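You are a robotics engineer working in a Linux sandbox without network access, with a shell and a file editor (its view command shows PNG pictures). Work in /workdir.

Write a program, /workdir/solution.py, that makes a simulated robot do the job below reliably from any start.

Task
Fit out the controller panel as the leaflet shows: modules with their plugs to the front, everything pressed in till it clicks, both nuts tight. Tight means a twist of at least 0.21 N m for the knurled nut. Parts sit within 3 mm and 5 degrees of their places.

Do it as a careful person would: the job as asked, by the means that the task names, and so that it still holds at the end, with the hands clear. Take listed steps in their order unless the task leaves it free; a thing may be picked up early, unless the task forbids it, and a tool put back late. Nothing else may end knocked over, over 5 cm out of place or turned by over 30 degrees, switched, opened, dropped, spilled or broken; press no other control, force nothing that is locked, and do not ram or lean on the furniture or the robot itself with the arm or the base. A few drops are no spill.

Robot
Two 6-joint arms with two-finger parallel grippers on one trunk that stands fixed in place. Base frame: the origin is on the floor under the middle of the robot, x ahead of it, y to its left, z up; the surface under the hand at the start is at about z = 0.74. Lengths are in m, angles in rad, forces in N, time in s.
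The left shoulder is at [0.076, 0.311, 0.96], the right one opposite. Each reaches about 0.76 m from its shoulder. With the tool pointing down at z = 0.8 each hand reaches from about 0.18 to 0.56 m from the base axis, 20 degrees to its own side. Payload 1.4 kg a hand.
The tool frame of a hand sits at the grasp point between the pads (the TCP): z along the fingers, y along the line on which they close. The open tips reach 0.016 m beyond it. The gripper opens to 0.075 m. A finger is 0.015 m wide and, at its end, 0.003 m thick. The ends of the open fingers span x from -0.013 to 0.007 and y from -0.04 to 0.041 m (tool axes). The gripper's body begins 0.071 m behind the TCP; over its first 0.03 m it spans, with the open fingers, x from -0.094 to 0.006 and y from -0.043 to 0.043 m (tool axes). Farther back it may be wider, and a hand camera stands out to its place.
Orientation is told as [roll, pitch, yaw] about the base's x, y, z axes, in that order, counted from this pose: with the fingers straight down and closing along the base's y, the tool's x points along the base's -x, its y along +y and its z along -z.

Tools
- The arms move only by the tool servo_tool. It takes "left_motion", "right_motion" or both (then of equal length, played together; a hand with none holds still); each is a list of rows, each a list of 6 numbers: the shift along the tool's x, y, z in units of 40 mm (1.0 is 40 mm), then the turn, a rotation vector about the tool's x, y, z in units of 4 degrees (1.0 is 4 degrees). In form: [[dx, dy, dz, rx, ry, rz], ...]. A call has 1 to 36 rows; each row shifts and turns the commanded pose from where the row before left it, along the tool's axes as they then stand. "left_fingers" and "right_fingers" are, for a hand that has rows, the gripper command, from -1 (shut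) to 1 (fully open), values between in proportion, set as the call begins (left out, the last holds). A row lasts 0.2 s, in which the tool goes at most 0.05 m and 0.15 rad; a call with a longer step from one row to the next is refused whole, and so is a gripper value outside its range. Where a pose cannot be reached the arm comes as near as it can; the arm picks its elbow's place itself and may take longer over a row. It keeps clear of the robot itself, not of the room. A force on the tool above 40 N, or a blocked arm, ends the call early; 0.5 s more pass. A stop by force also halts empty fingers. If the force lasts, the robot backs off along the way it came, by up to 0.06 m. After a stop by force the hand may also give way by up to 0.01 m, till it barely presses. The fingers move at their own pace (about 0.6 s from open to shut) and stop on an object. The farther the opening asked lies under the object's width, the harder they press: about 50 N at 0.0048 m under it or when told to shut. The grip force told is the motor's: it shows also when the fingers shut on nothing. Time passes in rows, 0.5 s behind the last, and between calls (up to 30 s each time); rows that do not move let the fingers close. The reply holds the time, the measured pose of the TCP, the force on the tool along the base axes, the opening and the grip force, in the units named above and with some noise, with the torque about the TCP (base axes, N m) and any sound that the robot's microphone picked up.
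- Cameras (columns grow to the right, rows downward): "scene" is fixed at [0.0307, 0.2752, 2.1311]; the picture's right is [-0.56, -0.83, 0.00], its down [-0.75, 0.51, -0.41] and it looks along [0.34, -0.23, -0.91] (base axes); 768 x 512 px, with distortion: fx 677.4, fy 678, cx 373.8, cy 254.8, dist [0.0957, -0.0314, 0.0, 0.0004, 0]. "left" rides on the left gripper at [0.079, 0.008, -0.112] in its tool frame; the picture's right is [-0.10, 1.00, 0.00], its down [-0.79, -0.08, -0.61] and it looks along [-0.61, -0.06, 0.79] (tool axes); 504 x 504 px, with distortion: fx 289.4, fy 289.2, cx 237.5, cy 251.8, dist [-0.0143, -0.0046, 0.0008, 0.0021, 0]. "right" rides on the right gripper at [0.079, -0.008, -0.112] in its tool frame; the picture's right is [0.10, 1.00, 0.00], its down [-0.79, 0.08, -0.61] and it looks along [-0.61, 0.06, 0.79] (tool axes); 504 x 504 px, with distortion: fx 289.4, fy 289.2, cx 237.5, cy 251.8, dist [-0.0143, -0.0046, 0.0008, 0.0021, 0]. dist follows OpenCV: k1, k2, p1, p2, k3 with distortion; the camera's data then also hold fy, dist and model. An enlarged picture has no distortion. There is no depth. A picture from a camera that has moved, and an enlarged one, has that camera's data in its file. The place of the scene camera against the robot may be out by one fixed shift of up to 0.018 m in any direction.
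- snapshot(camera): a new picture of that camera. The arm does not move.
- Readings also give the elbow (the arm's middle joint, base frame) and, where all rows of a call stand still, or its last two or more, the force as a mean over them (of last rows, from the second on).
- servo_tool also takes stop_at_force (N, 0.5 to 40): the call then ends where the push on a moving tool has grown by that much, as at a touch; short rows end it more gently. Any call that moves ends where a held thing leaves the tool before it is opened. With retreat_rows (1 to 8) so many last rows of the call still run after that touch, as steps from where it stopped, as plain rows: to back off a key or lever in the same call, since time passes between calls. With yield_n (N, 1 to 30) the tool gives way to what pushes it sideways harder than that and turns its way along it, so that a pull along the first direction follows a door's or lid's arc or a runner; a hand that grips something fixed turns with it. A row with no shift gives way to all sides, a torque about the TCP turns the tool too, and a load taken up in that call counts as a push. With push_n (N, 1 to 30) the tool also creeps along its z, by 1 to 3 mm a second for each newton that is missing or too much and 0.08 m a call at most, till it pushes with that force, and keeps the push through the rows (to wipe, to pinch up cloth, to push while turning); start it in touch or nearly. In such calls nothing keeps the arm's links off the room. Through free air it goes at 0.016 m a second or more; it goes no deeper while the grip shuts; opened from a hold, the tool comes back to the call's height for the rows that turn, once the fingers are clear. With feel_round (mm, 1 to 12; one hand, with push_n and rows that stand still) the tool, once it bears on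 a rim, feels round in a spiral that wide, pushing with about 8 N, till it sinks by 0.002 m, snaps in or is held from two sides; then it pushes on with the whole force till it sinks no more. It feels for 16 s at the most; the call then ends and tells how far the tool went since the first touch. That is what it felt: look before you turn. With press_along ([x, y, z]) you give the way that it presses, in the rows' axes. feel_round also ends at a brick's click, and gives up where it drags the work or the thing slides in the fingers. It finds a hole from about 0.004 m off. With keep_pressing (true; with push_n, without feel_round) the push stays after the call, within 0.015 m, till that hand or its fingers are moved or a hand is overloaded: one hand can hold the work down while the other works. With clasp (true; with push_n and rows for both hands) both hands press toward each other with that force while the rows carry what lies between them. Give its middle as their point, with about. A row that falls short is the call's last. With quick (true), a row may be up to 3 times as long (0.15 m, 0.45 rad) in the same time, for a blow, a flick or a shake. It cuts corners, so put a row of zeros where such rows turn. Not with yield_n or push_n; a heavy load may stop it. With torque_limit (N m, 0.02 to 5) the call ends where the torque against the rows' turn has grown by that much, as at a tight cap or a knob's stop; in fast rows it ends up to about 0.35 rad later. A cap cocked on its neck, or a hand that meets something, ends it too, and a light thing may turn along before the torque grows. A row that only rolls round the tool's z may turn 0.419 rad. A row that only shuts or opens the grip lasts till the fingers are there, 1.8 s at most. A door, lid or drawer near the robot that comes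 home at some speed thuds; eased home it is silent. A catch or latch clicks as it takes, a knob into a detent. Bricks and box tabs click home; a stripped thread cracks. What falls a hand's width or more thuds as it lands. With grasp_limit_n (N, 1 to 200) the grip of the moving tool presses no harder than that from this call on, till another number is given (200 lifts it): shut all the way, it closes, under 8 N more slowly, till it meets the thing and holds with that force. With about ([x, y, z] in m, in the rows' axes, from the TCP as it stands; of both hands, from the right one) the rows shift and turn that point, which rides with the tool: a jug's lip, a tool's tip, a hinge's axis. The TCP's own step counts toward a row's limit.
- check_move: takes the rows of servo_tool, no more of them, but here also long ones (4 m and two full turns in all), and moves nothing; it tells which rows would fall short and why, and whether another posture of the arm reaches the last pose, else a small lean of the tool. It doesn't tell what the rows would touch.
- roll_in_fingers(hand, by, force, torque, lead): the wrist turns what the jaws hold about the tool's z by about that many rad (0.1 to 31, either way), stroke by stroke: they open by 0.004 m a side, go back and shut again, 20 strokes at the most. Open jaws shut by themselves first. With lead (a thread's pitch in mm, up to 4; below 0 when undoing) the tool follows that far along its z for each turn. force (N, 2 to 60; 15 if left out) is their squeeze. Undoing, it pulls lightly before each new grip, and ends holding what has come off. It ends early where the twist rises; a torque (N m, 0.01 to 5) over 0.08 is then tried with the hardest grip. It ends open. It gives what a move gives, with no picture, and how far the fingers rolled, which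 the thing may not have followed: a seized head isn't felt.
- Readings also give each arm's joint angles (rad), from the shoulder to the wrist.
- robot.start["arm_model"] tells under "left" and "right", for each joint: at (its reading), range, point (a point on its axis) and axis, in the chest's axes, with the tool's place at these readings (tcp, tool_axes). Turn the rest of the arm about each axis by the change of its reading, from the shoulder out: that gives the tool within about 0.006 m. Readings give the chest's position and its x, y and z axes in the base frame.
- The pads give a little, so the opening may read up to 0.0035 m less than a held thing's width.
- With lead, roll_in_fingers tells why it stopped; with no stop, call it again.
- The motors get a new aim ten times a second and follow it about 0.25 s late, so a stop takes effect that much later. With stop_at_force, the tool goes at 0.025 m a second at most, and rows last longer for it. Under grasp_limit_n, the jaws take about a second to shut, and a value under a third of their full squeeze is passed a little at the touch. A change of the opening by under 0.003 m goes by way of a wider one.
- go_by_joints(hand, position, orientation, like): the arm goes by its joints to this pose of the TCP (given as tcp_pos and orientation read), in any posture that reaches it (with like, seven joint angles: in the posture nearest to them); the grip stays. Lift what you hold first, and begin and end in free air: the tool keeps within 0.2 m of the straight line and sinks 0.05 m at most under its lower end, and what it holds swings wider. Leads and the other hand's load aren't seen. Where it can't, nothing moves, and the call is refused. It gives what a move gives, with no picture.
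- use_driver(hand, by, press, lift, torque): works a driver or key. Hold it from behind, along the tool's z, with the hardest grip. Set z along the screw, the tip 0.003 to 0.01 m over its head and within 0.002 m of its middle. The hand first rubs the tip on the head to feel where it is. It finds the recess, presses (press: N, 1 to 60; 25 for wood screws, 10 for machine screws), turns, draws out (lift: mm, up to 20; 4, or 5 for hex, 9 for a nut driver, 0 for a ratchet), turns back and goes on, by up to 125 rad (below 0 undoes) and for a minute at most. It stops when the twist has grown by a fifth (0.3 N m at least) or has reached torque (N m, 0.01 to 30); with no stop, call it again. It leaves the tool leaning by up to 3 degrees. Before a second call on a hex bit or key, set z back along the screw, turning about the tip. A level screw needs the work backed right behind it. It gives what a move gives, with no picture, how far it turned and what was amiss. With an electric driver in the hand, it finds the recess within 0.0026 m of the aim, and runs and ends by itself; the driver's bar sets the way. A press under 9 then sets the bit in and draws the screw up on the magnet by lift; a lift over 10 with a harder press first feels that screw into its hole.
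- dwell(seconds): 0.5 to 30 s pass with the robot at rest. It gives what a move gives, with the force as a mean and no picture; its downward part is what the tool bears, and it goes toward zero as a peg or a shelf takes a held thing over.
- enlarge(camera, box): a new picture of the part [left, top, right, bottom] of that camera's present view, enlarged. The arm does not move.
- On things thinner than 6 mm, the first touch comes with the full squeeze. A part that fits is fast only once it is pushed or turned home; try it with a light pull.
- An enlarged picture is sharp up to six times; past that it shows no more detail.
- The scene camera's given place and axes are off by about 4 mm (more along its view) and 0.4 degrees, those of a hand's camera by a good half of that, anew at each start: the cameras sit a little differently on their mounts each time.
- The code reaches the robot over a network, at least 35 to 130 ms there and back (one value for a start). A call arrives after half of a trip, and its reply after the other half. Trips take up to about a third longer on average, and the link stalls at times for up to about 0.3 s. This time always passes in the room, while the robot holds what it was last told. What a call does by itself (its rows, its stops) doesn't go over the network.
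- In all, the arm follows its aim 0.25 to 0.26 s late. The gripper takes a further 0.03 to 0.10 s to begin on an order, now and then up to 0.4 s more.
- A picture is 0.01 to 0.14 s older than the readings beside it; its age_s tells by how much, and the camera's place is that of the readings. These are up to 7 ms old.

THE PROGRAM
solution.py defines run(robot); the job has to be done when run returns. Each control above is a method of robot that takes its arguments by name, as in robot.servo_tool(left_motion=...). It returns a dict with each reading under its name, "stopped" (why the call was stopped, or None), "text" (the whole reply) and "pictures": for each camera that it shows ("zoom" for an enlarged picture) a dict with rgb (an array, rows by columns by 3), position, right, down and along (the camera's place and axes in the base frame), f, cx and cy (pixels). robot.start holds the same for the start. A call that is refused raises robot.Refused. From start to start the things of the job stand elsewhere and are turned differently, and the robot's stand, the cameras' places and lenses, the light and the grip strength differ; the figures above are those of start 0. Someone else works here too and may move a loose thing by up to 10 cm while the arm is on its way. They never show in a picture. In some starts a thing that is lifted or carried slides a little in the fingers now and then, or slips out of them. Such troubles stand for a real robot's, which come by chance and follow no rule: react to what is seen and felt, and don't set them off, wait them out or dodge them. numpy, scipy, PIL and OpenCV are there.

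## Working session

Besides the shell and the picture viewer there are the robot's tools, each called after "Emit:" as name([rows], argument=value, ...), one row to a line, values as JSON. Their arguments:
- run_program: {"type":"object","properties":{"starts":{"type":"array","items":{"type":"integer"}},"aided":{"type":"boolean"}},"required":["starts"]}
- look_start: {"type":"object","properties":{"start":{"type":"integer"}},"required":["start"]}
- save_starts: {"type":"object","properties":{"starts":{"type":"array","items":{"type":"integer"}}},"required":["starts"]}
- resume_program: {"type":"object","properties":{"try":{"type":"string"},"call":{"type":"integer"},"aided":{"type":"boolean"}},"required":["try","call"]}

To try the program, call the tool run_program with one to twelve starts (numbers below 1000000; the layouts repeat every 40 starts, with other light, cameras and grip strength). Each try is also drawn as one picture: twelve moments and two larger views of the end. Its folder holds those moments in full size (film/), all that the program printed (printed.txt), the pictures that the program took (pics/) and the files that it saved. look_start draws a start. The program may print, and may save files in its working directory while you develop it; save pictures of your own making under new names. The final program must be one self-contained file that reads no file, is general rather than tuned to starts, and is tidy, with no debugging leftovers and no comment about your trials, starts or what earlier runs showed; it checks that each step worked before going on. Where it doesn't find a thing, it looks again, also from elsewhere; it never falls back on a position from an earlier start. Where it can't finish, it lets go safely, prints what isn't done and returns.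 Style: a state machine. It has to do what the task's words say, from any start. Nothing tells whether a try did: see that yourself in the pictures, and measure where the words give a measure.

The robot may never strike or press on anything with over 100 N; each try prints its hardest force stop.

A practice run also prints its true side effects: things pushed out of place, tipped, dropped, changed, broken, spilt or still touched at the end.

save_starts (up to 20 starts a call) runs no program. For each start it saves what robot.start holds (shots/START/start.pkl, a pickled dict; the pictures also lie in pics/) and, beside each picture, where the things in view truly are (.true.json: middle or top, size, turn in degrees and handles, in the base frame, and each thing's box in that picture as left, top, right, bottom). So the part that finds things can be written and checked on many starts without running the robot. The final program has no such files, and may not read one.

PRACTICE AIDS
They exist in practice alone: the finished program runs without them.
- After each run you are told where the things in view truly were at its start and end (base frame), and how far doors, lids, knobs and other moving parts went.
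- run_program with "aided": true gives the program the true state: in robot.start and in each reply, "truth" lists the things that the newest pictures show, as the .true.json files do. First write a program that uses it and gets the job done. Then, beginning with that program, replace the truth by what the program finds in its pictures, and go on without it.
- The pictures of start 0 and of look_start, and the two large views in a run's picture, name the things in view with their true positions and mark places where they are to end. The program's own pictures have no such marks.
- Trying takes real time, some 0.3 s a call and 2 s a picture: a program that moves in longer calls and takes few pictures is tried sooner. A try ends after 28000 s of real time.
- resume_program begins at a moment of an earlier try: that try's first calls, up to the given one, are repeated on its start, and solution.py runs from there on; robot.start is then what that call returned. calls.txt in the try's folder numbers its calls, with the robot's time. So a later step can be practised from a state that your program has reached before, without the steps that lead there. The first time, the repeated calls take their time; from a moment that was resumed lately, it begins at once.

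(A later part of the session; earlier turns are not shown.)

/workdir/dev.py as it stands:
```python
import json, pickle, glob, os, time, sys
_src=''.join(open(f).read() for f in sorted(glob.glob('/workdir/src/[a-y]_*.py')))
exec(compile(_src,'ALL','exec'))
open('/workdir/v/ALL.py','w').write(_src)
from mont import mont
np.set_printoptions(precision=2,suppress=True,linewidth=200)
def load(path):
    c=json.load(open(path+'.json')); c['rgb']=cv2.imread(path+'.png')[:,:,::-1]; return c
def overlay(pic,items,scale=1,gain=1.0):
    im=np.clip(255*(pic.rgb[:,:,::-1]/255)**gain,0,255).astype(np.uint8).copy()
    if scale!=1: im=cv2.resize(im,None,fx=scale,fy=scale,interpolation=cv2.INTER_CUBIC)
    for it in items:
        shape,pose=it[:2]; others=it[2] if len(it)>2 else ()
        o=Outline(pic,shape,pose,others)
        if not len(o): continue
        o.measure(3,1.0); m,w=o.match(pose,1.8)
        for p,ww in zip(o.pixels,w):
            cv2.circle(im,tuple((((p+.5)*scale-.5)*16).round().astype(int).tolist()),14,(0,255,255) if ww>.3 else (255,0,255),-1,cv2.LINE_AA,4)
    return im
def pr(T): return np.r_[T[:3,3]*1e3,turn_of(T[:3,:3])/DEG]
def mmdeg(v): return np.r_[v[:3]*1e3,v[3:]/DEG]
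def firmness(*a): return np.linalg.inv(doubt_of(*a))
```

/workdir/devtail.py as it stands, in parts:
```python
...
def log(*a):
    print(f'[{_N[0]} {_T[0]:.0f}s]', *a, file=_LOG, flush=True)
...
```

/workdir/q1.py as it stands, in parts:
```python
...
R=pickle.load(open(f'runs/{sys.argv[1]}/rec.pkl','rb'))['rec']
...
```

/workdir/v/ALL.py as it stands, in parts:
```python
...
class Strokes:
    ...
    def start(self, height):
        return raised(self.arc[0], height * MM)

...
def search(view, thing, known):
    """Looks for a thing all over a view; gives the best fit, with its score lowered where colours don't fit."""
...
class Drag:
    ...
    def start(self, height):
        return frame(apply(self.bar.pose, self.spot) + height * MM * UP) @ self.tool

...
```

```bash
cd /workdir && cat src/c_parts.py; cat devtail.py; cat ed.py
```

```text
# ---------------------------------------------------------------- the things of the job (mm)

PAINT = {
    "grey": (115, 122, 128), "white": (215, 218, 218), "yellow": (200, 175, 40), "blue": (45, 90, 185),
    "red": (175, 50, 48), "orange": (220, 125, 45), "teal": (40, 150, 158), "green": (60, 155, 72),
    "black": (46, 47, 50), "socket": (75, 72, 72), "plate": (185, 180, 165), "steel": (155, 158, 155),
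    "tin": (156, 158, 155), "brass": (182, 143, 47), "mirror": (0, 0, 0),
}

# The panel's frame lies in the middle of its plate, on the table, with x pointing away from the robot.
BAYS = [(43.5, 62.0 - 31.0 * i, 16.0) for i in range(5)]
RELAY_SOCKETS = [(-46.6, 96.0 - 30.0 * i, 19.4) for i in range(4)]
FUSE_HOLDERS = [(-46.6, -72.0 - 26.0 * i, 21.4) for i in range(3)]
STUDS = [(-46.6, 128.0), (-46.6, -26.0)]
STUD_SHOULDER = 54.1
STUD_TOP = 78.0
BAR_HOLE = 77.0
MODULE_SOCKET = -12.6


def panel_shape():
    shape = Shape().box((7.4, 79.2), around(0, 83.8), (3, BAYS[0][2]), PAINT["black"])
    shape.box(around(1, 84), around(0, 154), (0, 3), PAINT["plate"], creases=False)
    for x, y, z in BAYS:
        shape.opening(rectangle(around(x, 23.1), around(y, 11.25)), z, PAINT["black"])
    for x, y, z in RELAY_SOCKETS:
        shape.box(around(x, 22.9), around(y, 12.9), (3, z), PAINT["socket"])
        for side in (-1, 1):
            shape.opening(rectangle(around(x, 9.05), around(y + side * 6.5, 1.12)), z, PAINT["socket"])
    for x, y, z in FUSE_HOLDERS:
        shape.box(around(x, 19.8), around(y, 7.9), (3, z), PAINT["black"])
        for side in (-1, 1):
            shape.opening(rectangle(around(x + side * 7.95, 4.2), around(y, 0.92)), z, PAINT["black"])
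    for side in (-1, 1):
        shape.box((21.1, 65.1), sorted((side * 101.0, side * 125.4)), (3, 29.5), PAINT["steel"])
        shape.box((21.1, 65.1), sorted((side * 125.4, side * 137.6)), (3, 29.5), PAINT["blue"])
    for x, y in STUDS:
        shape.prism(polygon(x, y, 7, 6), 3, STUD_SHOULDER, PAINT["steel"])
        shape.prism(polygon(x, y, 4, 16), STUD_SHOULDER, STUD_TOP, PAINT["steel"], smooth=True, creases=False)
    return shape


def module_shape(paint):
    shape = Shape().box(around(0, 28), around(0, 14), (10, 64), paint, radius=1.0)
    shape.box(around(0, 22), around(0, 11), (0, 10), PAINT["black"])
    return shape.opening(rectangle(around(MODULE_SOCKET, 9.6), around(0, 6.25)), 64, paint)


def plug_shape(paint):
    shape = Shape().box(around(0, 12), around(0, 9), (6, 21.8), paint, radius=1.0)
    return shape.box(around(0, 8), around(0, 6), (0, 6), PAINT["black"])


def relay_shape(paint):
    shape = Shape().box(around(0, 14), around(0, 11), (8.6, 40), paint, radius=1.3)
    shape.box(around(0, 14), around(0, 11), (6, 8.6), PAINT["black"])
    for side in (-1, 1):
        shape.box(around(0, 8), around(side * 6.5, 0.8), (0, 6), None)
    return shape


def fuse_shape(paint):
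    shape = Shape().box(around(0, 14.5), around(0, 4.5), (11, 32), paint, radius=1.1)
    for side in (-1, 1):
        shape.box(around(side * 7.9, 3.9), around(0, 0.8), (0, 11), None)
    return shape


def bar_shape(paint):
    shape = Shape().box(around(0, 91), around(0, 11), (0, 8), paint)
    for side in (-1, 1):
        rim = polygon(side * BAR_HOLE, 0, 4.6, 12)
        shape.opening(rim, 8, paint).opening(rim[::-1], 0, paint, -UP)
    return shape


def nut_shape(paint):
    shape = Shape().prism(polygon(0, 0, 12.85, 24), 7, 15.1, paint, smooth=True)
    shape.prism(polygon(0, 0, 13.85, 24), 5.05, 14.2, paint, smooth=True, creases=False, flanks=PAINT["mirror"])
    shape.prism(polygon(0, 0, 8, 12), 0, 7, paint, smooth=True, creases=False)
    return shape.opening(polygon(0, 0, 4.4, 12), 15.1, paint)


def rack_shape(length, height):
    shape = Shape().box(around(0, 20), around(0, length / 2), (0, height), PAINT["black"])
    for side in (-1, 1):
        shape.box(around(0, 7), sorted((side * length / 2, side * (length / 2 + 11))), (0, 3), PAINT["black"])
    return shape


def rest_shape():
    shape = Shape().box(around(0, 6), around(0, 41), (0, 3), PAINT["black"])
    for side in (-1, 1):
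        shape.box(around(0, 20), around(side * 45, 4), (0, 10), PAINT["black"])
    return shape


@dataclasses.dataclass(frozen=True)
class Kind:
    """A sort of part. Its frame lies under its middle."""

    name: str
    make: object
    height: float
    foot: float  # how far it reaches into its socket
    touch: float  # how far above its seat it first meets the panel
    catch: float  # how far above its seat it stays till it is pressed or screwed home
    period: float  # the turn after which it looks the same
    depths: tuple  # how far under its top the fingertips may go
    skews: tuple = (0,)  # by how many degrees the fingers may come down askew and turn it as they shut


MODULE = Kind("module", module_shape, 64, 10, 10, 4, 2 * np.pi, (20, 17, 14), (0, -20, 20))
PLUG = Kind("plug", plug_shape, 22, 6, 6, 4, np.pi, (13.5, 11))
RELAY = Kind("relay", relay_shape, 40, 5.6, 6, 4, np.pi, (20, 17, 14, 11))
FUSE = Kind("fuse", fuse_shape, 32, 11, 11, 4, np.pi, (17, 14, 7.5))
BAR = Kind("bar", bar_shape, 8, 0, STUD_TOP - STUD_SHOULDER, 0, np.pi, (13, 10, 6.5), (0, -15, 15, -30, 30, -45, 45))
NUT = Kind("nut", nut_shape, 15.1, 0, STUD_TOP - STUD_SHOULDER - BAR.height, 7, 0, (13, 8))


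@functools.lru_cache(maxsize=None)
def lookalikes(kind):
    """The turns of a part after which its body looks much the same; the first is none at all."""
    body = kind.make(PAINT["grey"]).solids[0][2]
    size, flips = np.ptp(body, axis=0), [np.eye(3)]
    for R in Rotation.create_group("O").as_matrix().round() if kind.foot else ():
        known = any(np.allclose(R @ turn(UP * yaw), flip, atol=0.01) for flip in flips for yaw in (0, kind.period))
        if not known and np.abs(np.log(np.abs(R) @ size / size)).max() < 0.43:
            flips.append(R)
    if kind is BAR:
        flips += [turn([roll * DEG, 0, 0]) for roll in (-30, 30, 90)]
    return [frame(body.mean(0) - R @ body.mean(0), R) for R in flips]


class Thing:
    """Something on the table, with its pose and the doubt about that pose as far as they are known."""

    def __init__(self, name, shape, loose=False):
        self.name, self.shape, self.loose = name, shape, loose
        self.pose = self.doubt = None

    def lies(self, pose, doubt=None):
        self.pose, self.doubt = pose, doubt
        return self


class Part(Thing):
    """A part to be fitted, with its seat in the panel's frame."""

    def __init__(self, kind, colour, panel, x, y, rim, yaw=0.0):
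        super().__init__(f"{colour} {kind.name}", kind.make(PAINT[colour]), True)
        self.kind, self.colour, self.panel = kind, colour, panel
        self.seat = shift(x, y, rim - kind.foot) @ yawed(yaw)

    def lies(self, pose, doubt=None):
        """Notes where it is; the bar is the same either side up."""
        if self.kind is BAR and pose is not None and pose[2, 2] < 0:
            pose = pose @ shift(z=BAR.height) @ frame(R=TOOL_DOWN)
        return super().lies(pose, doubt)

    @property
    def goal(self):
        return self.panel.pose @ self.seat

    @property
    def middle(self):
        return apply(self.pose, self.shape.solids[0][2].mean(0))

    @property
    def footing(self):
        """Its pose as it would be if it lay level. The bar keeps its slope where it lies up on something."""
        righting = turn_between(self.pose[:3, :3] @ upward_axis(self.pose), UP)
        level = nudged(self.pose, np.r_[0, 0, 0, righting], self.middle)
        low, level_low = (apply(pose, self.shape.corners)[:, 2].min() for pose in (self.pose, level))
        if self.kind is not BAR:
            return raised(level, max(low, TABLE_Z) - level_low)
        if level_low < TABLE_Z + 4.5 * MM:
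            return raised(level, TABLE_Z - level_low)
        along = self.pose[:3, 0]
        return nudged(self.pose, np.r_[0, 0, 0, along * (along @ righting)], self.middle)

    @property
    def on_table(self):
        return apply(self.footing, self.shape.solids[0][2])[:, 2].min() < TABLE_Z + 4.5 * MM

    @property
    def started(self):
        """Whether it stands in its socket or on its stud, be it home or not."""
        off = self.off_seat(self.pose)
        return (np.abs(off[:2]).max() < 4 * MM and off[2] < 0.93 * self.kind.touch * MM
                and np.linalg.norm(off[3:]) < 12 * DEG)

    def nearest_seat(self, pose):
        """The seat, turned as near to a pose as the part's symmetry lets it be."""
        yaw = yaw_of(inv(self.goal) @ pose)
        return self.goal @ yawed(yaw - (wrapped(yaw, self.kind.period) if self.kind.period else 0))

    def off_seat(self, pose):
        return gap(self.nearest_seat(pose), pose)


def parts_list(panel):
    """The parts in the leaflet's order."""
    colours = ("grey", "white", "yellow", "blue", "red")
    modules = [Part(MODULE, colour, panel, *bay) for colour, bay in zip(colours, BAYS)]
    plugs = [Part(PLUG, colour, panel, x + MODULE_SOCKET, y, z - MODULE.foot + MODULE.height)
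             for colour, (x, y, z) in zip(colours, BAYS)]
    relays = [Part(RELAY, colour, panel, *socket)
              for colour, socket in zip(("orange", "teal", "teal", "orange"), RELAY_SOCKETS)]
    fuses = [Part(FUSE, colour, panel, *holder) for colour, holder in zip(("yellow", "green", "red"), FUSE_HOLDERS)]
    bar = Part(BAR, "tin", panel, *np.mean(STUDS, 0), STUD_SHOULDER, np.pi / 2)
    nuts = [Part(NUT, "brass", panel, *stud, STUD_SHOULDER + BAR.height) for stud in STUDS]
    return modules + plugs + relays + fuses + [bar] + nuts


# ---------------------------------------------------------------- the gripper (mm, in the tool's frame)

FINGER_TIP = np.array([7.0, 0.0, 16.0])
PAD = np.array([(x, 0, z) for x in np.arange(-23, 7.1, 1.5) for z in np.arange(-14, 16.1, 1.5)
                if x > max(-15 + 0.91 * (z - 3.7), -15 + 0.6 * (z - 3.7))])


@functools.lru_cache(maxsize=None)
def gripper_shape(opening, camera=True, berth=0):
    """The gripper at an opening in whole millimetres, with or without its camera, which may be given a berth."""
    shape = Shape()
    knee = [(7.2, 0, -11.3), (7.2, 7.5, -11.3), (-24, 0, -11.3), (-24, 7.5, -11.3)]
    tip = [(7, 0, 16), (7, 2.9, 16), (-3.8, 0, 16), (-3.8, 2.9, 16), (-15, 0, 3.7), (-15, 5, 3.7)]
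    root = [(7.2, 0, -66), (7.2, 26, -66), (7.2, 26, -55), (-42, 0, -40), (-75, 0, -66), (-75, 26, -66)]
    for side, piece in itertools.product((-1, 1), (tip + knee, knee + root)):
        shape.hull([(x, side * (y + opening / 2), z) for x, y, z in piece])
    shape.box((-94, 8), around(0, 45), (-101, -64), None)
    shape.box((-80, -8), around(0, 36), (-190, -101), None)
    if not camera:
        return shape
    shape.box((-8, 70), around(0, 12), (-135, -105), None)
    cube = np.array(list(itertools.product(around(0, 14 + berth), around(0, 22 + berth), around(-12, 14 + berth))))
    return shape.hull(cube @ turn([0, -37.6 * DEG, 0]).T + (79, 0, -112))


def finger_edges(opening):
    """Those edges of the two fingers that the hand's camera sees."""
    shape = Shape()
    outline = np.array([(-41.6, 0, -40), (-14.9, 0, 3.7), (-3.75, 0, 15.8), (7, 0, 16), (7, 2.84, 16),
                        (7.2, 7.5, -11.3), (7.2, 25.7, -55)]) * MM
    for side in (-1, 1):
        line = (outline + (0, opening / 2, 0)) * (1, side, 1)
        for i, ends in enumerate(zip(line, line[1:])):
            face = (0, -side, 0) if i < 3 else (1, 0, 0)
            shape.edge(*ends[::-side], face, face, PAINT["black"], 0, True)
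    return shape


# ======== development instrumentation (not part of the final program)
import pickle as _pickle, time as _time, traceback as _tb
_LOG = open('log.txt', 'w'); _REC = []; _N = [0]; _T = [0.0]; _LOOKS = []
np.set_printoptions(precision=1, suppress=True, linewidth=220)
def log(*a):
    print(f'[{_N[0]} {_T[0]:.0f}s]', *a, file=_LOG, flush=True)
def md(v): return np.r_[v[:3] * 1e3, v[3:] / DEG]
def pr(T): return np.r_[T[:3, 3] * 1e3, turn_of(T[:3, :3]) / DEG]
_STD = ('t:', 'left_', 'right_', 'chest ', 'left joints', 'right joints')
class Spy:
    def __init__(s, robot): s._r = robot; s.start = robot.start; s.Refused = robot.Refused
    def __getattr__(s, name):
        def call(**k):
            r = getattr(s._r, name)(**k); _N[0] += 1; _T[0] = r.get('t', _T[0])
            for shot in r.get('pictures', {}).values(): shot['call'] = _N[0]
            _REC.append((name, k, {a: b if a != 'pictures' else {c: {e: f for e, f in d.items() if e != 'rgb'} for c, d in b.items()} for a, b in r.items()}))
            extra = [l for l in r['text'].split('\n') if l and not l.startswith(_STD + ('stops so far',))]
            if (extra and name not in ('snapshot', 'enlarge')) or r['stopped']: log('   >>', name, r['stopped'], ' | '.join(extra)[:400])
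            return r
        return call
_pinit = Picture.__init__
def _pi(self, shot, *a, **k):
    _pinit(self, shot, *a, **k); self.call = shot.get('call', 0)
Picture.__init__ = _pi
_find = find_pose
def find_pose(pictures, shape, guess, doubt, pivot, others=(), **k):
    t = _time.process_time(); f = _find(pictures, shape, guess, doubt, pivot, others, **k)
    name = next((th.name for th in _THINGS if th.shape is shape), '?')
    own = apply(inv(guess), pivot)
    log(f'   fit#{len(_LOOKS)} {name} {f.score:.2f}/{f.count} d', md(np.r_[apply(f.pose, own) - pivot, gap(guess, f.pose)[3:]]), 'prior', md(np.sqrt(np.diag(doubt))), 'post', md(np.sqrt(np.diag(f.doubt))) if f.doubt is not None else None, f'{_time.process_time() - t:.1f}s')
    _LOOKS.append(dict(name=name, pics=[(p.call, p.pose.copy(), p.grain) for p in pictures], shape=(shape.solids, shape.edges), guess=guess, doubt=doubt, pivot=pivot, pose=f.pose, score=f.score, post=f.doubt, others=[(o.solids, T, s) for o, T, s in others]))
    return f
_correct = Arm.correct; _FIX = []
def _co(self, thing, fit, point):
    _FIX.append(dict(side=self.side, name=thing.name, q=self.q.copy(), sense=self.sense.copy(), seen=inv(self.pose) @ fit.pose, pose=thing.pose.copy(), post=fit.doubt, point=point, call=_N[0], aim=self.aim.copy()))
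    return _correct(self, thing, fit, point)
Arm.correct = _co
_THINGS = []
_hinit = Hand.__init__
def _hi(self, robot, side, things):
    global _THINGS
    _THINGS = things; _hinit(self, robot, side, things)
Hand.__init__ = _hi
def _desc(m, part):
    if m is None: return 'NONE'
    G = m.target @ m.held; lean = np.degrees(np.arccos(-G[2, 2])); hd = lambda T: np.degrees(np.arctan2(-T[0, 1], T[1, 1]))
    tip = apply(m.held, FINGER_TIP * MM) / MM
    return (f"{m.hand.side} lean {lean:.0f} " + (f"from {hd(part.pose @ m.entry):.0f} " if part.pose is not None else '') + f"to {hd(G):.0f} tip {tip.round(0)} skew {np.degrees(np.linalg.norm(gap(m.entry, m.held)[3:])):.0f} "
            + (f'seat dz {(m.target[2, 3] - part.goal[2, 3]) / MM:.0f}' if np.linalg.norm(m.target[:2, 3] - part.goal[:2, 3]) < .01 else f'stand {pr(m.target)}') + f' cost {m.cost:.1f}')
def _wrap(name):
    inner = getattr(Job, name)
    def state(self):
        log(f'== {name}', self.part.name if self.part else '')
        t = _time.process_time(); nxt = inner(self); h = self.hand
        if name in ('survey', 'find', 'tour', 'look_around'):
            log('   ', ' | '.join(f'{th.name} {None if th.pose is None else pr(th.pose).round(0)}' for th in self.things if name == 'survey' or th is self.part or th.pose is None))
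        if name in ('plan', 'carry'): log('   ', self.part.name, _desc(self.move, self.part))
        if nxt == self.drag: log('    tug', self.tug.hand.side, 'tool', pr(self.tug.tool), 'hooked', self.tug.hooked, 'spot', self.tug.spot * 1e3, 'way', self.tug.way * 1e3, 'cost', round(self.tug.cost, 1), 'bar', pr(self.part.pose))
        if name in ('fitted', 'calibrate'): log('    errors', *[(a.side[0], (a.offsets(a.q, 0.) * 1e3).round(), (a.errors[18:] * 1e3).round()) for a in self.hands])
        if name == 'drag' and self.part.pose is not None: log('    bar now', pr(self.part.pose))
        if name == 'land' and self.miss is not None: log('    miss', md(self.miss), 'F', h.reading('wrist_force'))
        if name == 'push': log('    read', md(self.part.off_seat(h.pose @ h.hold)))
        if name == 'push' and h.heard('snap'): h.load_in_place()
        if name == 'regrip' and h.load: log('    regripped', round(h.opening, 1), 'depth', round(64 - apply(inv(h.hold), PAD * MM)[:, 2].min() * 1e3, 1), 'miss', md(self.miss))
        if name == 'pick' and h.load: log('    opening', round(h.opening, 1), 'hold vs plan', pr(self.move.held @ h.hold))
        if name in ('screw', 'reach_nut') and self.heights: log('    height', round(self.heights[-1], 2), 'start err', md(gap(self.strokes.start(self.heights[-1]), h.pose)))
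        if name == 'check' and self.part.pose is not None: log('    off seat', md(self.part.off_seat(self.part.pose)))
        if _time.process_time() - t > 4: log(f'    cpu {_time.process_time() - t:.0f}s')
        if _T[0] > _LIMIT[0]: raise SystemExit
        return nxt
    state.__name__ = name; setattr(Job, name, state)
_finish = Job.finish
def _skip(self):
    if not self.waiting or self.panel.pose is None or not _SKIP: return _finish(self)
    log('!!!! GIVING UP on', self.waiting[0].name); print('gave up on', self.waiting[0].name)
    self.tries.clear(); h = self.hand
    if h is not None:
        with contextlib.suppress(Trouble):
            if h.load: self.set_down()
        with contextlib.suppress(Trouble):
            h.load = None; h.send(h.q + h.lag[:, 0], min(h.opening + 12, 75), grasp_limit_n=200); h.glide([h.aloft(raised(h.pose, .03))], .5)
    p = self.waiting.pop(0)
    self.waiting[:] = [o for o in self.waiting if not (p.kind is MODULE and o.kind is PLUG and o.colour == p.colour)]
    return self.choose
_skip.__name__ = 'finish'; Job.finish = _skip
for _n, _f in list(vars(Job).items()):
    if callable(_f) and getattr(_f, '__code__', None) is not None and _f.__code__.co_argcount == 1 and _n not in ('run', 'scene_view', 'measure_nut', 'way_home') and not _n.startswith('_'): _wrap(_n)
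_search = search
def search(view, thing, known):
    f = _search(view, thing, known); log(f'   search {thing.name} {f.score:.2f}'); return f
_lip = Hand.load_in_place
def _li(self):
    p = _lip(self); log('    in place', None if p is None else md(self.load.off_seat(p))); return p
Hand.load_in_place = _li
_tight = Strokes.tighten
def _ti(self):
    h = self.hand; n = len(_REC); ok = _tight(self); s = h.side
    log('    tighten', ok, 'head', [round(np.degrees(r[s + '_orientation'][2]), 1) for _, _, r in _REC[n:]], 'open', [round(r[s + '_opening'] * 1e3, 1) for _, _, r in _REC[n:]], 'Tz', [r[s + '_wrist_torque'][2] for _, _, r in _REC[n:]]); return ok
Strokes.tighten = _ti
_dp = Descent.press
def _pp(self, force, step, steer=(0, 0), wiggle=0.0, twist=0.0):
    h = self.hand; a = h.pose; _dp(self, force, step, steer, wiggle, twist)
    W = np.linalg.solve(h.chain.jacobian(h.q, self.point).T, (h.aim - h.q - self.lead) * STIFFNESS)
    log(f'    pressed {h.side[0]} lean {np.degrees(np.arccos(-a[2, 2])):.0f} asked {force:.1f} step', np.asarray(step) * 1e3, 'got', W[:3], 'moved', md(gap(a, h.pose)))
Descent.press = _pp
_sh = Job.still_home
def _shm(self, part):
    ok = _sh(self, part); log('    still home', part.name, ok, None if part.pose is None else md(part.off_seat(part.pose))); return ok
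Job.still_home = _shm
_sc = Hand.sight_closely
def _scl(self, part):
    a = part.pose; ok = _sc(self, part)
    if np.linalg.norm(gap(a, part.pose)[3:]) > .5: log('    ATTITUDE changed', md(gap(a, part.pose)))
    return ok
Hand.sight_closely = _scl
_tr = Trouble.__init__
def _tro(self, *a): _tr(self, *a); log('    TROUBLE', *a)
Trouble.__init__ = _tro
_LIMIT = [2700]; _SKIP = True
def _start_number(robot):
    p = np.array(robot.start['pictures']['scene']['position'])
    return next((n for n, q in _STARTS.items() if np.linalg.norm(p - q) < 1e-3), None)
_survey = Job.calibrate
def _sv(self):
    nxt = _survey(self); n = _start_number(self.robot); keep = _PLAN.get(n)
    if keep is not None and len(self.waiting) == 20: self.waiting[:] = [self.waiting[i] for i in keep]
    return nxt
_sv.__name__ = 'calibrate'; Job.calibrate = _sv
_run = run
def run(robot):
    try: _run(Spy(robot))
    except SystemExit: print('dev time limit')
    except Exception: log(_tb.format_exc()); print(_tb.format_exc()[-600:])
    finally: _pickle.dump(dict(start={a: b for a, b in robot.start.items() if a != 'pictures'}, rec=_REC, looks=_LOOKS, fix=_FIX), open('rec.pkl', 'wb'))
def rep(path, *pairs):
    s=open('/workdir/'+path).read()
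    for a,b in zip(pairs[::2],pairs[1::2]):
        assert s.count(a)==1,(path,s.count(a),a[:70]); s=s.replace(a,b)
    open('/workdir/'+path,'w').write(s)
def cut(path,a,b,new):
    s=open('/workdir/'+path).read(); assert s.count(a)==1,(s.count(a),a); i=s.index(a); j=len(s) if b is None else s.index(b,i+1)
    open('/workdir/'+path,'w').write(s[:i]+new+s[j:])
```

```bash
cd /workdir && cat src/f_find.py; cat q4.py; python q4.py 018 | cut -c1-260 | head -40
```

```text
# ---------------------------------------------------------------- searching the table

WORK_AREA = np.array([[0.17, -0.62], [0.92, 0.62]])
MAT_HUE = 165.0
HUES = {"red": (1, 15), "orange": (26, 10), "yellow": (49, 14), "green": (128, 20), "teal": (186, 11),
        "blue": (221, 20), "mat": (MAT_HUE, 12)}
TINTS = ["dark", "pale", *HUES]


def tints(rgb, mat_hue=MAT_HUE, mat_level=110.0):
    """How much each pixel looks like each tint, judged against the mat's hue and brightness."""
    hue, vivid, value = np.moveaxis(cv2.cvtColor(np.asarray(rgb, np.float32), cv2.COLOR_RGB2HSV), -1, 0)
    hue = hue - (mat_hue - MAT_HUE) * ramp(np.abs(hue - mat_hue), 60, 30)
    level = value / mat_level
    vivid = ramp(vivid, 0.3, 0.45) * ramp(level, 0.15, 0.3)
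    maps = [(1 - vivid) * ramp(level, 0.95, 0.65), (1 - vivid) * ramp(level, 0.5, 0.75)]
    maps += [vivid / (1 + (wrapped(hue - middle, 360) / width) ** 6) for middle, width in HUES.values()]
    return np.array(maps, np.float32)


@functools.lru_cache(maxsize=None)
def tint_of(colour):
    return int(tints([[colour]]).argmax())


class Overview(Picture):
    """Pictures taken from one spot, redrawn as one view straight down on the work area."""

    def __init__(self, pictures, pixel=0.8 * MM):
        eye = pictures[0].eye
        columns, rows = ((WORK_AREA[1] - WORK_AREA[0]) / pixel).astype(int)[::-1]
        cy, cx = (WORK_AREA[1] - eye[:2]) / pixel
        super().__init__({"rgb": np.zeros((rows, columns, 3)), "position": eye, "right": (0, -1, 0), "down": (-1, 0, 0),
                          "along": (0, 0, -1), "f": (eye[2] - TABLE_Z) / pixel, "cx": cx, "cy": cy})
        self.cell = 2 * pixel
        grid = np.mgrid[:rows, :columns].transpose(1, 2, 0)
        points = np.dstack([WORK_AREA[1] - grid * pixel, np.full((rows, columns), TABLE_Z)]).astype(np.float32)
        shown = np.zeros((rows, columns), bool)
        for picture in pictures:
            pixels = picture.project(points)
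            inside = picture.inside(pixels, 1)
            colours = picture.sample(pixels[inside])
            both = shown[inside]
            self.rgb[inside] = colours * (self.rgb[inside][both].mean() / colours[both].mean() if both.any() else 1)
            shown |= inside
        small = cv2.resize(self.rgb, (columns // 2, rows // 2), interpolation=cv2.INTER_AREA)
        hue, vivid, value = np.moveaxis(cv2.cvtColor(small, cv2.COLOR_RGB2HSV), -1, 0)
        mat = (vivid > 0.4) & (np.abs(hue - MAT_HUE) < 22) & (value > 20)
        if not mat.any():
            mat = value > 0
        near = cv2.GaussianBlur(np.dstack([value * mat, mat]).astype(np.float32), (0, 0), 30)
        level = (near[..., 0] + 0.02 * np.median(value[mat])) / (near[..., 1] + 0.02)
        self.tints = tints(small, np.median(hue[mat]), level) * shown[:rows // 2 * 2:2, :columns // 2 * 2:2]

    def lightness(self, shape, pose):
        """How bright the top of a shape's first solid is."""
        corners = apply(pose, shape.solids[0][2])
        top = corners[np.argsort(-corners[:, 2])[:4]]
        points = (top.mean(0) + np.linspace(0.3, 0.85, 4)[:, None, None] * (top - top.mean(0))).reshape(-1, 3)
        return np.median(self.sample(self.project(points)).mean(1))

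    def cells(self, points):
        """Where the points lie in the maps of the tints."""
        return self.project(points) / 2 - 0.25

    def point_at(self, cell, height):
        ray = self.rays(2 * np.asarray(cell, float) + 0.5)[0]
        return self.eye + ray * (TABLE_Z + height - self.eye[2]) / ray[2]

    def draw(self, bodies, corner=(0, 0), size=None):
        """The tint that the shapes would show in each cell, or -1."""
        drawing = np.full(self.tints.shape[1:] if size is None else size[::-1], -1, np.int8)
        solids = [(apply(pose, solid[2]), paint) for shape, pose in bodies
                  for solid, paint in zip(shape.solids, shape.paints) if paint is not None]
        for points, paint in sorted(solids, key=lambda solid: solid[0][:, 2].max()):
            hull = cv2.convexHull(np.round((self.cells(points).clip(-2000, 2000) - corner) * 8).astype(np.int32))
            cv2.fillConvexPoly(drawing, hull, tint_of(paint), cv2.LINE_8, 3)
        return drawing


def resting_poses(thing):
    """The ways in which a thing can lie on the table, as poses around the spot under its first solid."""
    attitudes = [((0, 0, 0), thing.kind.period if thing.loose else 2 * np.pi)]
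    if thing.loose and thing.kind is BAR:
        attitudes += [((31 * DEG, 0, 0), 2 * np.pi), ((np.pi / 2, 0, 0), np.pi)]
    elif thing.loose and thing.kind.foot:
        attitudes += [((np.pi / 2, 0, 0), 2 * np.pi), ((0, np.pi / 2, 0), 2 * np.pi)]
    step = min(20 * DEG, 14 * MM / np.linalg.norm(thing.shape.corners[:, :2], axis=1).max())
    poses = []
    for rotvec, period in attitudes:
        middle = turn(rotvec) @ thing.shape.solids[0][2].mean(0)
        lying = frame(-np.r_[middle[:2], (thing.shape.corners @ turn(rotvec).T)[:, 2].min()], turn(rotvec))
        poses += [yawed(yaw) @ lying for yaw in np.linspace(0, period, max(1, round(period / step)), endpoint=False)]
    return poses


def likely_poses(view, thing, known):
    """Blob by blob, the poses at which the thing would best explain the colours that no known thing explains."""
    shape = thing.shape
    explained = view.draw([(other.shape, other.pose) for other in known])
    free = {tint: view.tints[tint] * (1 - cv2.dilate((explained == tint).astype(np.uint8), np.ones((3, 3))))
            for tint in dict.fromkeys(tint_of(paint) for paint in shape.paints if paint is not None)}
    if thing.loose and TINTS.index("pale") in free:
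        pale = free[TINTS.index("pale")]
        sheets = cv2.morphologyEx(np.uint8(ndimage.binary_fill_holes(pale > 0.4)), cv2.MORPH_OPEN, np.ones((40, 40)))
        pale *= 1 - cv2.dilate(sheets, np.ones((7, 7)))
    width = np.median(np.ptp(shape.solids[0][2], axis=0)) / view.cell
    main = next(iter(free.values()))
    blobs = cv2.GaussianBlur(main, (0, 0), 0.3 * width) - cv2.GaussianBlur(main, (0, 0), 0.8 * width)
    peaks = np.argwhere((blobs == ndimage.maximum_filter(blobs, int(width))) & (blobs > 0.06))
    border = int(4 * np.ptp(shape.corners, axis=0).max() / view.cell) + 20
    free = {tint: np.pad(values, border) for tint, values in free.items()}
    for peak in sorted(peaks, key=lambda peak: -blobs[tuple(peak)])[:16]:
        found = []
        for resting in resting_poses(thing):
            height = apply(resting, shape.solids[0][2])[:, 2].mean()
            spot = view.point_at(peak[::-1], height)
            pose = frame((*spot[:2], TABLE_Z)) @ resting
            cells = view.cells(apply(pose, shape.corners))
            corner, size = cells.min(0).astype(int) - 4, np.ptp(cells, axis=0).astype(int) + 10
            leeway = size.max() // 2 - 4
            if size.max() + leeway > border:
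                continue
            (left, top), (right, bottom) = corner - leeway + border, corner + size + leeway + border
            stamp = view.draw([(shape, pose)], corner, size)
            ring = cv2.dilate((stamp >= 0).astype(np.uint8), np.ones((7, 7))) > (stamp >= 0)
            score = sum(cv2.matchTemplate(values[top:bottom, left:right],
                                          np.float32((stamp == tint) / (stamp >= 0).sum() - 0.8 * ring / ring.sum()),
                                          cv2.TM_CCORR) for tint, values in free.items())
            _, fill, _, slide = cv2.minMaxLoc(score)
            found.append((fill, frame(view.point_at(peak[::-1] + slide - leeway, height) - spot) @ pose))
        yield [entry for entry in sorted(found, key=lambda entry: -entry[0])[:4] if entry[0] > 0.25]


def bar_support(pose, rests):
    """The bar lies on the table, flat or on edge, or on both blocks of its rest or on one, or it leans on them."""
    axes, tilt = yawed(yaw_of(pose))[:3, :3], tilt_of(pose)
    line = apply(pose, np.outer(np.linspace(-88, 88, 60), (MM, 0, 0)))
    near = not rests
    for rest in rests:
        line = apply(inv(rest.pose), line)
        borne = np.array([rest.shape.top_under(point) > 5 * MM for point in line])
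        if borne[:28].any() and borne[32:].any() and tilt < 0.1:
            return 10 * MM, doubt_of((10, 8, 1), (3, 1, 6), axes), 1.0
        near = (np.abs(line[:, :2]) < (35 * MM, 60 * MM)).all(1).any()
    if 0.1 < tilt < 1.2:
        return 0.0, doubt_of((10, 8, 1), (2, 1, 6), axes), 1.0 if near else 0.8
    if tilt < 0.1 and near:
        return 5 * MM, doubt_of((10, 8, 5), (2, 3, 6), axes), 1.0
    return 0.0, doubt_of((10, 8, 0.5), (1, 0.5, 6), axes), 1.0


def support(thing, pose, known):
    """How far a resting pose has to be lifted onto what lies under it, the doubt about it then, and its odds."""
    if not thing.loose:
        return 0.0, doubt_of((8, 8, 0.3), (0.2, 0.2, 6)), 1.0
    if thing.kind is BAR:
        return bar_support(pose, [other for other in known if other.name == "rest"])
    middle = apply(pose, thing.shape.corners.mean(0))
    for other in known:
        top = other.shape.top_under(apply(inv(other.pose), middle))
        if not other.loose and top > 0:
            own_rack = other.name == f"{thing.kind.name} rack"
            if own_rack and tilt_of(pose) < 0.1:
                return top - thing.kind.foot * MM, doubt_of((8, 8, 0.5), (0.7, 0.7, 8)), 1.0
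            return top, doubt_of((8, 8, 5), (12, 12, 12)), 0.7 if own_rack else 0.87
    return 0.0, doubt_of((8, 8, 0.5), (0.7, 0.7, 12)), 1.0


def search(view, thing, known):
    """Looks for a thing all over a view; gives the best fit, with its score lowered where colours don't fit."""
    others = [(other.shape, other.pose, -0.5 * MM) for other in known]
    best = Fit(None)
    for poses in likely_poses(view, thing, known):
        for fill, pose in poses:
            height, doubt, odds = support(thing, pose, known)
            ray = view.eye - pose[:3, 3]
            pose = frame(ray * height / ray[2]) @ pose
            fit = fit_pose([view], thing.shape, pose, doubt, others, (7, 4, 3))
            fit.score *= odds * min(1.0, 0.4 + fill) * (0.8 + 0.2 * fill)
            best = fit if fit.score > best.score else best
        if best.score > 0.85:
            break
    return best
import re,glob,sys,numpy as np
for f in sorted(glob.glob(f'runs/{sys.argv[1]}_start*/log.txt'),key=lambda f:int(re.search(r'start(\d+)',f)[1])):
    H=[]
    for l in open(f):
        m=re.search(r'height (-?[\d.]+)',l)
        if m: H.append(float(m[1]))
        m=re.search(r'tighten (True|False) head (.*) open (.*) Tz (.*)',l)
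        if m:
            hd=np.array(eval(m[2])); op=eval(m[3]); tz=np.array(eval(m[4]))
            st=-np.diff(hd)
            print(f.split('/')[1][4:],l.split()[0],m[1],'H',' '.join(f'{h:.1f}' for h in H[-7:]),'| steps',' '.join(f'{s:.1f}' for s in st[:22]),'| op',op[0],op[-1],'Tz',' '.join(f'{100*t:.0f}' for t in (tz if len(tz)<9 else np.r_[tz[0],tz[1:4].mean(),tz[-4:-1].mean(),tz[-1]])))
            H=[]
start0 [734 True H 1.5 0.7 0.8 2.0 0.9 0.6 0.6 | steps 1.6 1.4 1.2 1.1 1.1 0.9 0.9 -0.3 | op 25.6 25.2 Tz -8 16 18 -6
start0 [844 True H 2.1 1.8 1.5 1.0 0.4 0.3 0.4 | steps 0.4 0.1 -0.4 | op 24.8 24.8 Tz 7 31 30 8
start1 [719 True H 3.0 3.5 3.1 1.5 1.0 0.9 1.0 | steps 0.7 0.4 -0.3 | op 26.0 26.0 Tz 8 36 43 8
start1 [848 True H 1.3 0.8 1.3 -0.1 -0.3 -0.7 -0.6 | steps 0.9 0.3 -0.3 | op 26.8 26.8 Tz -6 31 37 11
start4 [639 True H 2.5 1.9 2.9 2.1 0.0 0.9 1.0 | steps 0.3 0.2 -0.2 | op 25.1 25.1 Tz 5 36 44 0
start4 [730 True H 1.7 1.1 0.7 0.5 0.2 0.0 0.1 | steps 1.3 0.6 -0.0 | op 25.2 25.2 Tz -14 18 19 -29
start5 [676 False H 3.4 2.8 2.3 2.5 1.4 1.3 1.0 | steps 2.6 2.1 2.3 2.2 2.5 2.8 2.7 2.4 2.6 2.4 2.3 2.4 2.4 2.7 2.6 2.3 2.5 2.4 2.3 -0.2 | op 26.6 26.6 Tz -3 7 12 -9
start5 [691 True H 1.5 | steps 2.7 3.3 2.1 1.6 1.4 1.2 1.3 0.9 1.0 -0.2 | op 26.2 25.1 Tz -5 5 27 -1
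start5 [788 True H 1.3 1.1 0.3 -0.1 -0.6 -0.8 -0.6 | steps 1.3 0.3 0.3 -0.2 | op 26.4 26.4 Tz 5 31 31 29 10
start7 [706 True H 3.5 3.0 2.4 1.9 1.4 1.1 1.2 | steps 1.8 1.9 1.8 1.8 1.5 1.5 1.3 1.5 1.6 1.5 1.2 1.2 0.7 1.0 0.8 0.7 -0.2 | op 26.6 26.6 Tz 2 15 37 -1
start7 [796 True H 2.1 1.6 1.2 0.7 0.1 0.0 0.1 | steps 0.3 0.2 -0.3 | op 26.8 26.8 Tz -7 34 31 -6
start8 [639 True H 3.6 3.0 2.8 2.2 1.6 1.2 1.4 | steps 1.4 1.3 1.2 1.0 1.2 0.9 0.9 -0.2 | op 27.0 27.0 Tz 1 18 25 -3
start8 [750 True H 2.2 1.8 1.2 0.8 0.4 -0.2 0.2 | steps 0.8 0.7 -0.3 | op 26.6 26.6 Tz 8 25 27 9
start9 [690 True H 3.0 2.4 1.9 1.4 1.0 0.9 1.2 | steps 1.4 0.9 1.3 0.9 1.1 1.3 1.2 1.3 1.3 0.9 1.1 1.2 1.2 1.2 1.2 1.3 1.2 1.2 1.2 1.3 1.3 1.2 | op 25.1 25.1 Tz 5 30 36 3
start9 [838 True H 0.9 0.4 0.1 -0.3 0.3 0.2 0.1 | steps 0.3 -0.0 -0.3 | op 26.4 26.4 Tz -6 46 52 6
start11 [665 True H 3.3 2.8 2.3 1.9 1.5 1.2 1.2 | steps 0.9 0.4 -0.2 | op 26.7 26.7 Tz 6 22 29 -5
start11 [810 True H 0.6 0.2 -0.3 -0.5 -0.6 -0.7 -0.6 | steps 1.6 0.9 0.7 -0.2 | op 25.4 25.2 Tz -3 9 6 17 -24
start12 [1009 True H 3.0 2.5 2.0 1.6 1.0 1.0 0.9 | steps 1.1 1.0 0.7 0.8 -0.3 | op 26.5 26.6 Tz 1 34 38 38 46 17
start12 [1110 True H 1.6 1.2 0.7 0.4 0.2 -0.2 0.3 | steps 0.7 0.3 -0.0 | op 26.8 26.8 Tz -3 20 35 2
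start13 [634 True H 3.1 2.6 2.1 1.6 1.2 3.0 1.5 | steps 1.0 0.8 -0.4 | op 26.7 26.7 Tz -6 60 56 16
start13 [741 False H 3.6 3.1 2.5 2.0 1.2 1.0 0.9 | steps 1.7 1.9 1.8 1.8 2.0 2.0 1.9 1.8 1.8 2.0 2.3 2.0 2.0 2.4 2.3 2.2 2.3 2.4 2.3 2.5 2.5 2.6 | op 26.2 25.9 Tz -5 12 9 2
start13 [778 True H -0.0 0.0 0.2 -0.9 -0.4 -0.4 | steps 1.6 1.1 1.1 -0.2 | op 25.9 25.4 Tz -7 12 21 18 3
start14 [648 False H 3.6 3.2 1.6 1.1 0.7 2.7 1.4 | steps 2.5 2.0 2.1 1.9 2.1 1.9 1.9 1.8 1.7 1.7 1.7 1.9 2.0 1.9 1.9 2.0 1.8 1.9 1.7 2.0 2.0 1.8 | op 25.4 25.0 Tz -4 17 28 3
start14 [705 False H 1.4 1.1 1.2 1.3 | steps 1.7 1.2 1.1 1.0 1.2 1.3 1.0 1.1 1.1 1.2 1.1 1.1 1.1 1.3 1.4 1.3 1.5 1.5 1.3 1.2 1.1 1.1 | op 25.4 25.0 Tz -1 31 34 2
start14 [713 True H 1.4 | steps 0.4 0.2 -0.4 | op 25.0 25.0 Tz 1 59 62 21
start14 [831 True H 1.9 1.5 1.1 0.8 0.1 0.2 0.3 | steps 1.9 1.6 1.3 0.5 0.5 -0.2 | op 25.9 25.2 Tz -8 17 14 16 26 22 -3
start16 [625 True H 3.2 2.7 1.9 1.9 1.5 1.3 1.4 | steps 2.0 0.9 0.8 -0.8 | op 25.6 25.6 Tz 4 25 22 25 13
start16 [722 True H 1.3 0.9 0.1 0.1 -0.7 -0.5 -0.6 | steps 0.4 -0.0 -0.2 | op 26.6 26.6 Tz -7 33 42 -1
```

```bash
cd /workdir && cat q1.py; cat > q8.py <<'EOF'
import pickle,glob,sys,re,numpy as np
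# calls at which a shut hand reads a low finger force
for f in sorted(glob.glob('runs/01[3-9]_start*/rec.pkl')+glob.glob('runs/02*_start*/rec.pkl')):
    try: R=pickle.load(open(f,'rb'))['rec']
    except Exception as e: continue
    cmd={'left':1,'right':1}; lim=200
    for i,(n,k,r) in enumerate(R):
        for s in cmd:
            if s+'_fingers' in k: cmd[s]=k[s+'_fingers']
        lim=k.get('grasp_limit_n',lim)
        for s in cmd:
            if n=='servo_tool' and s+'_motion' in k and cmd[s]==-1 and lim==200 and r[s+'_opening']>.004 and r[s+'_finger_force']<30:
                print(f.split('/')[1],i+1,s[0],'rows',len(k[s+'_motion']),'stop',(r['stopped'] or '')[:30],[ (round(R[j][2]['t'],1),round(R[j][2][s+'_opening']*1e3,1),R[j][2][s+'_finger_force'],round(R[j][2][s+'_tcp_pos'][2]*1e3)) for j in range(i-1,min(i+3,len(R)))])
EOF
python q8.py | cut -c1-220
```

```text
import sys,pickle,numpy as np
np.set_printoptions(precision=1,suppress=True,linewidth=200)
R=pickle.load(open(f'runs/{sys.argv[1]}/rec.pkl','rb'))['rec']
s=sys.argv[4] if len(sys.argv)>4 else 'left'
for i in range(int(sys.argv[2]),int(sys.argv[3])+1):
    n,k,r=R[i-1]
    if n!='servo_tool': print(i,n); continue
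    print(i,f"t{r['t']:.1f}",len(k.get(s+'_motion',[])),'fing',None if k.get(s+'_fingers') is None else round(37.5*(k[s+'_fingers']+1),1),k.get('grasp_limit_n',''),np.array(r[s+'_tcp_pos'])*1e3,np.degrees(r[s+'_orientation']),'op',round(r[s+'_opening']*1e3,1),'gf',r[s+'_finger_force'],'F',np.array(r[s+'_wrist_force']),r.get('heard') or '',(r['stopped'] or '')[:50])Traceback (most recent call last):
  File "/workdir/q8.py", line 13, in <module>
    print(f.split('/')[1],i+1,s[0],'rows',len(k[s+'_motion']),'stop',(r['stopped'] or '')[:30],[ (round(R[j][2]['t'],1),round(R[j][2][s+'_opening']*1e3,1),R[j][2][s+'_finger_force'],round(R[j][2][s+'_tcp_pos'][2]*1e3)) for j in range(i-1,min(i+3,len(R)))])
                                                                                                        ~~~~~~~^^^^^
KeyError: 't'
```

```bash
cd /workdir && python - <<'EOF'
s=open('q8.py').read()
s=s.replace("for j in range(i-1,min(i+3,len(R)))])","for j in [j for j in range(i-3,min(i+7,len(R))) if 't' in R[j][2] and j<i][-1:]+[j for j in range(i,min(i+9,len(R))) if 't' in R[j][2]][:3]])")
open('q8.py','w').write(s)
EOF
python q8.py | cut -c1-220
```

```text
013_start9 96 l rows 5 stop  [(139.8, 27.6, 55.2, 813), (141.3, 17.7, 0.2, 856), (143.0, 0.0, 42.5, 857), (144.3, 8.1, 0.1, 859)]
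018_start12 143 l rows 5 stop  [(341.0, 27.6, 59.4, 813), (342.7, 28.4, 0.3, 840), (344.4, 0.0, 46.5, 849), (345.7, 8.0, 0.1, 850)]
```

```bash
cd /workdir && cat ov.py | head -40; cat > q9.py <<'EOF'
import re,glob,sys,numpy as np
# nut landings: misses
for f in sorted(glob.glob(f'runs/{sys.argv[1]}_start*/log.txt'),key=lambda f:int(re.search(r'start(\d+)',f)[1])):
    cur=None; out=[]
    for l in open(f):
        m=re.search(r'== (\w+) (.*)',l)
        if m:
            cur=m[2]
            if 'nut' in cur and m[1] in('back_off','let_go','push'): out.append(m[1][0].upper())
            if 'nut' in cur and m[1]=='fitted': out.append('\n    ')
        if cur and 'nut' in cur:
            m=re.search(r'brass nut (left|right) lean (\d+).*seat',l)
            if m and 'from' not in l: out.append(f'<{m[1][0]}{m[2]}>')
            m=re.search(r' miss \[(.*?)\]',l)
            if m:
                v=np.array(m[1].split(),float); out.append(f'({v[0]:.1f},{v[1]:.1f},{v[2]:.1f})')
    print(f.split('/')[1][4:],' '.join(out)[:900])
EOF
python q9.py 018
```

```text
"""ov.py RUN look1 look2 ... : overlays of logged fits; 'c12' shows the picture of call 12"""
from dev import *
def rec(run): return pickle.load(open(f'/workdir/runs/{run}/rec.pkl','rb'))
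_M={}
def shot(run,call):
    if run not in _M:
        calls=[i+1 for i,(n,k,r) in enumerate(rec(run)['rec']) if r.get('pictures')]
        files=sorted((f for f in glob.glob(f'/workdir/runs/{run}/pics/*.png') if '/000_' not in f),key=lambda f:int(os.path.basename(f).split('_')[0]))
        _M[run]=dict(zip(calls[::-1],files[::-1]))
    return load(_M[run][min(c for c in _M[run] if c>=call)][:-4])
def mk(solids,edges=()):
    s=Shape();s.solids=list(solids);s.edges=list(edges);return s
def look(run,R,i):
    L=R['looks'][i]
    return [Picture(shot(run,c),T,g) for c,T,g in L['pics']],mk(*L['shape']),[(mk(s),T,k) for s,T,k in L['others']],L
if __name__=='__main__':
    ims=[];cols=4;scale=.75
    for a in sys.argv[1:]:
        if '_' in a: run=a;R=rec(run)
        elif a[0]=='s': scale=float(a[1:])
        elif a[0]=='n': cols=int(a[1:])
        elif a[0]=='c':
            im=(255*(shot(run,int(a[1:]))['rgb'][:,:,::-1]/255)**.75).astype(np.uint8).copy();cv2.putText(im,a,(5,20),0,.7,(255,255,255),2);ims.append(im)
        else:
            pics,S,O,L=look(run,R,int(a))
            for p in pics:
                im=overlay(p,[(S,L['pose'],O)],gain=.75);cv2.putText(im,f"{a} {L['name']} {L['score']:.2f}",(5,20),0,.7,(255,255,255),2);ims.append(im)
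    mont(ims,min(cols,len(ims)),'/workdir/v/a.png',scale)
start0 <l20> (-2.3,-1.4,-0.6) (-0.3,0.3,-0.5) (0.8,-0.9,-0.6) (-0.3,1.7,-0.4) (1.0,0.1,-0.6) (0.4,0.4,-0.6) (-0.4,-1.1,-0.6) (-1.7,0.2,-0.6) (1.1,-0.4,-0.7) (2.8,0.1,-10.2) P L 
     <r25> (0.0,-0.1,-7.3) P L 
    
start1 <l21> (-2.3,0.1,-0.8) (-0.2,-0.1,-0.5) (1.8,0.1,-10.2) P L 
     <r40> <r30> (-0.1,-0.1,-8.5) P L 
    
start4 <l20> (1.3,0.3,-10.5) P L 
     <r25> (0.8,0.3,-8.8) P L 
    
start5 <l15> (-2.7,-1.8,-2.8) P (0.2,0.8,-2.9) P (-0.5,-0.8,-2.8) P (-1.4,0.9,-2.7) P (1.7,0.2,-2.8) P (0.8,-1.5,-2.0) (1.1,-0.8,-1.9) (-1.6,-0.1,-1.5) (-0.7,-1.1,-1.4) (-1.7,1.0,-0.8) (1.8,0.2,-10.3) P L 
     <r25> (0.1,-2.3,0.7) (0.0,-0.2,-8.7) P L 
    
start7 <l20> (-0.5,-2.0,0.1) (0.3,-0.6,-0.2) (-1.8,1.7,-0.2) (-1.1,-0.4,-0.1) (-0.4,0.6,-0.2) (-0.1,0.1,-0.2) (1.8,0.3,-9.8) P L 
     <r25> (0.8,0.2,-8.8) P L 
    
start8 <l40> (1.0,-0.8,-8.8) P L 
     <r25> (0.3,0.1,-7.7) P L 
    
start9 <l41> (1.1,-3.8,1.1) (0.4,-0.6,-8.6) P L 
     <r20> (1.6,-0.1,1.7) (0.2,-0.2,-8.2) P L 
    
start11 <l21> (-0.7,-0.1,-0.2) (0.3,-1.0,-0.2) (2.3,0.4,-10.0) P L 
     <r30> (1.1,0.2,-9.4) P L 
    
start12 <l20> (1.6,-1.9,-0.9) (0.9,-1.3,-0.9) (-0.5,-0.4,-0.9) (0.3,-0.1,-1.0) (-1.8,0.5,-0.9) (0.8,0.2,-0.9) (1.0,1.3,-0.9) (-1.7,1.8,-1.0) (-0.1,1.2,-0.9) (0.7,-0.2,-1.0) (0.8,0.1,-0.9) (-1.9,0.2,-1.0) B (0.5,-2.0,-0.9) (-0.3,-0.2,-0.9) (0.6,0.0,-0.9) (-1.4,-0.1,-0.9) (1.3,-0.9,-1.0) (-0.1,0.4,-0.9) (2.0,1.2,-0.9) (-1.2,1.5,-0.9) (-1.8,-1.0,-0.9) (0.8,-0.1,-0.9) (1.2,0.6,-1.0) (-0.3,-0.4,-0.9) B <l20> (0.4,-2.4,-0.7) (0.4,0.2,-0.8) (-0.8,-0.6,-0.7) (-0.6,1.1,-0.7) (0.3,0.4,-0.7) (1.7,0.5,-6.7) P L 
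     <r30> (-0.2,-0.1,-8.4) P L 
    
start13 <l20> (-2.8,-1.2,-0.8) (-0.5,-0.1,-0.9) (1.8,0.2,-10.2) P L 
     <r24> (0.4,-1.6,0.3) (1.2,0.3,-9.0) P L 
    
start14 <l20> (-0.3,-1.0,-0.4) (-0.3,0.4,-0.5) (2.2,0.1,-10.1) P L 
     <r20> (-0.1,-0.3,-6.5) P L 
    
start16 <l20> (-2.1,-3.3,-0.5) (0.9,0.3,-10.5) P L 
     <r41> (2.8,-1.5,0.8) (-0.5,1.0,0.8) (-0.0,0.0,-7.4) P L 
    
```

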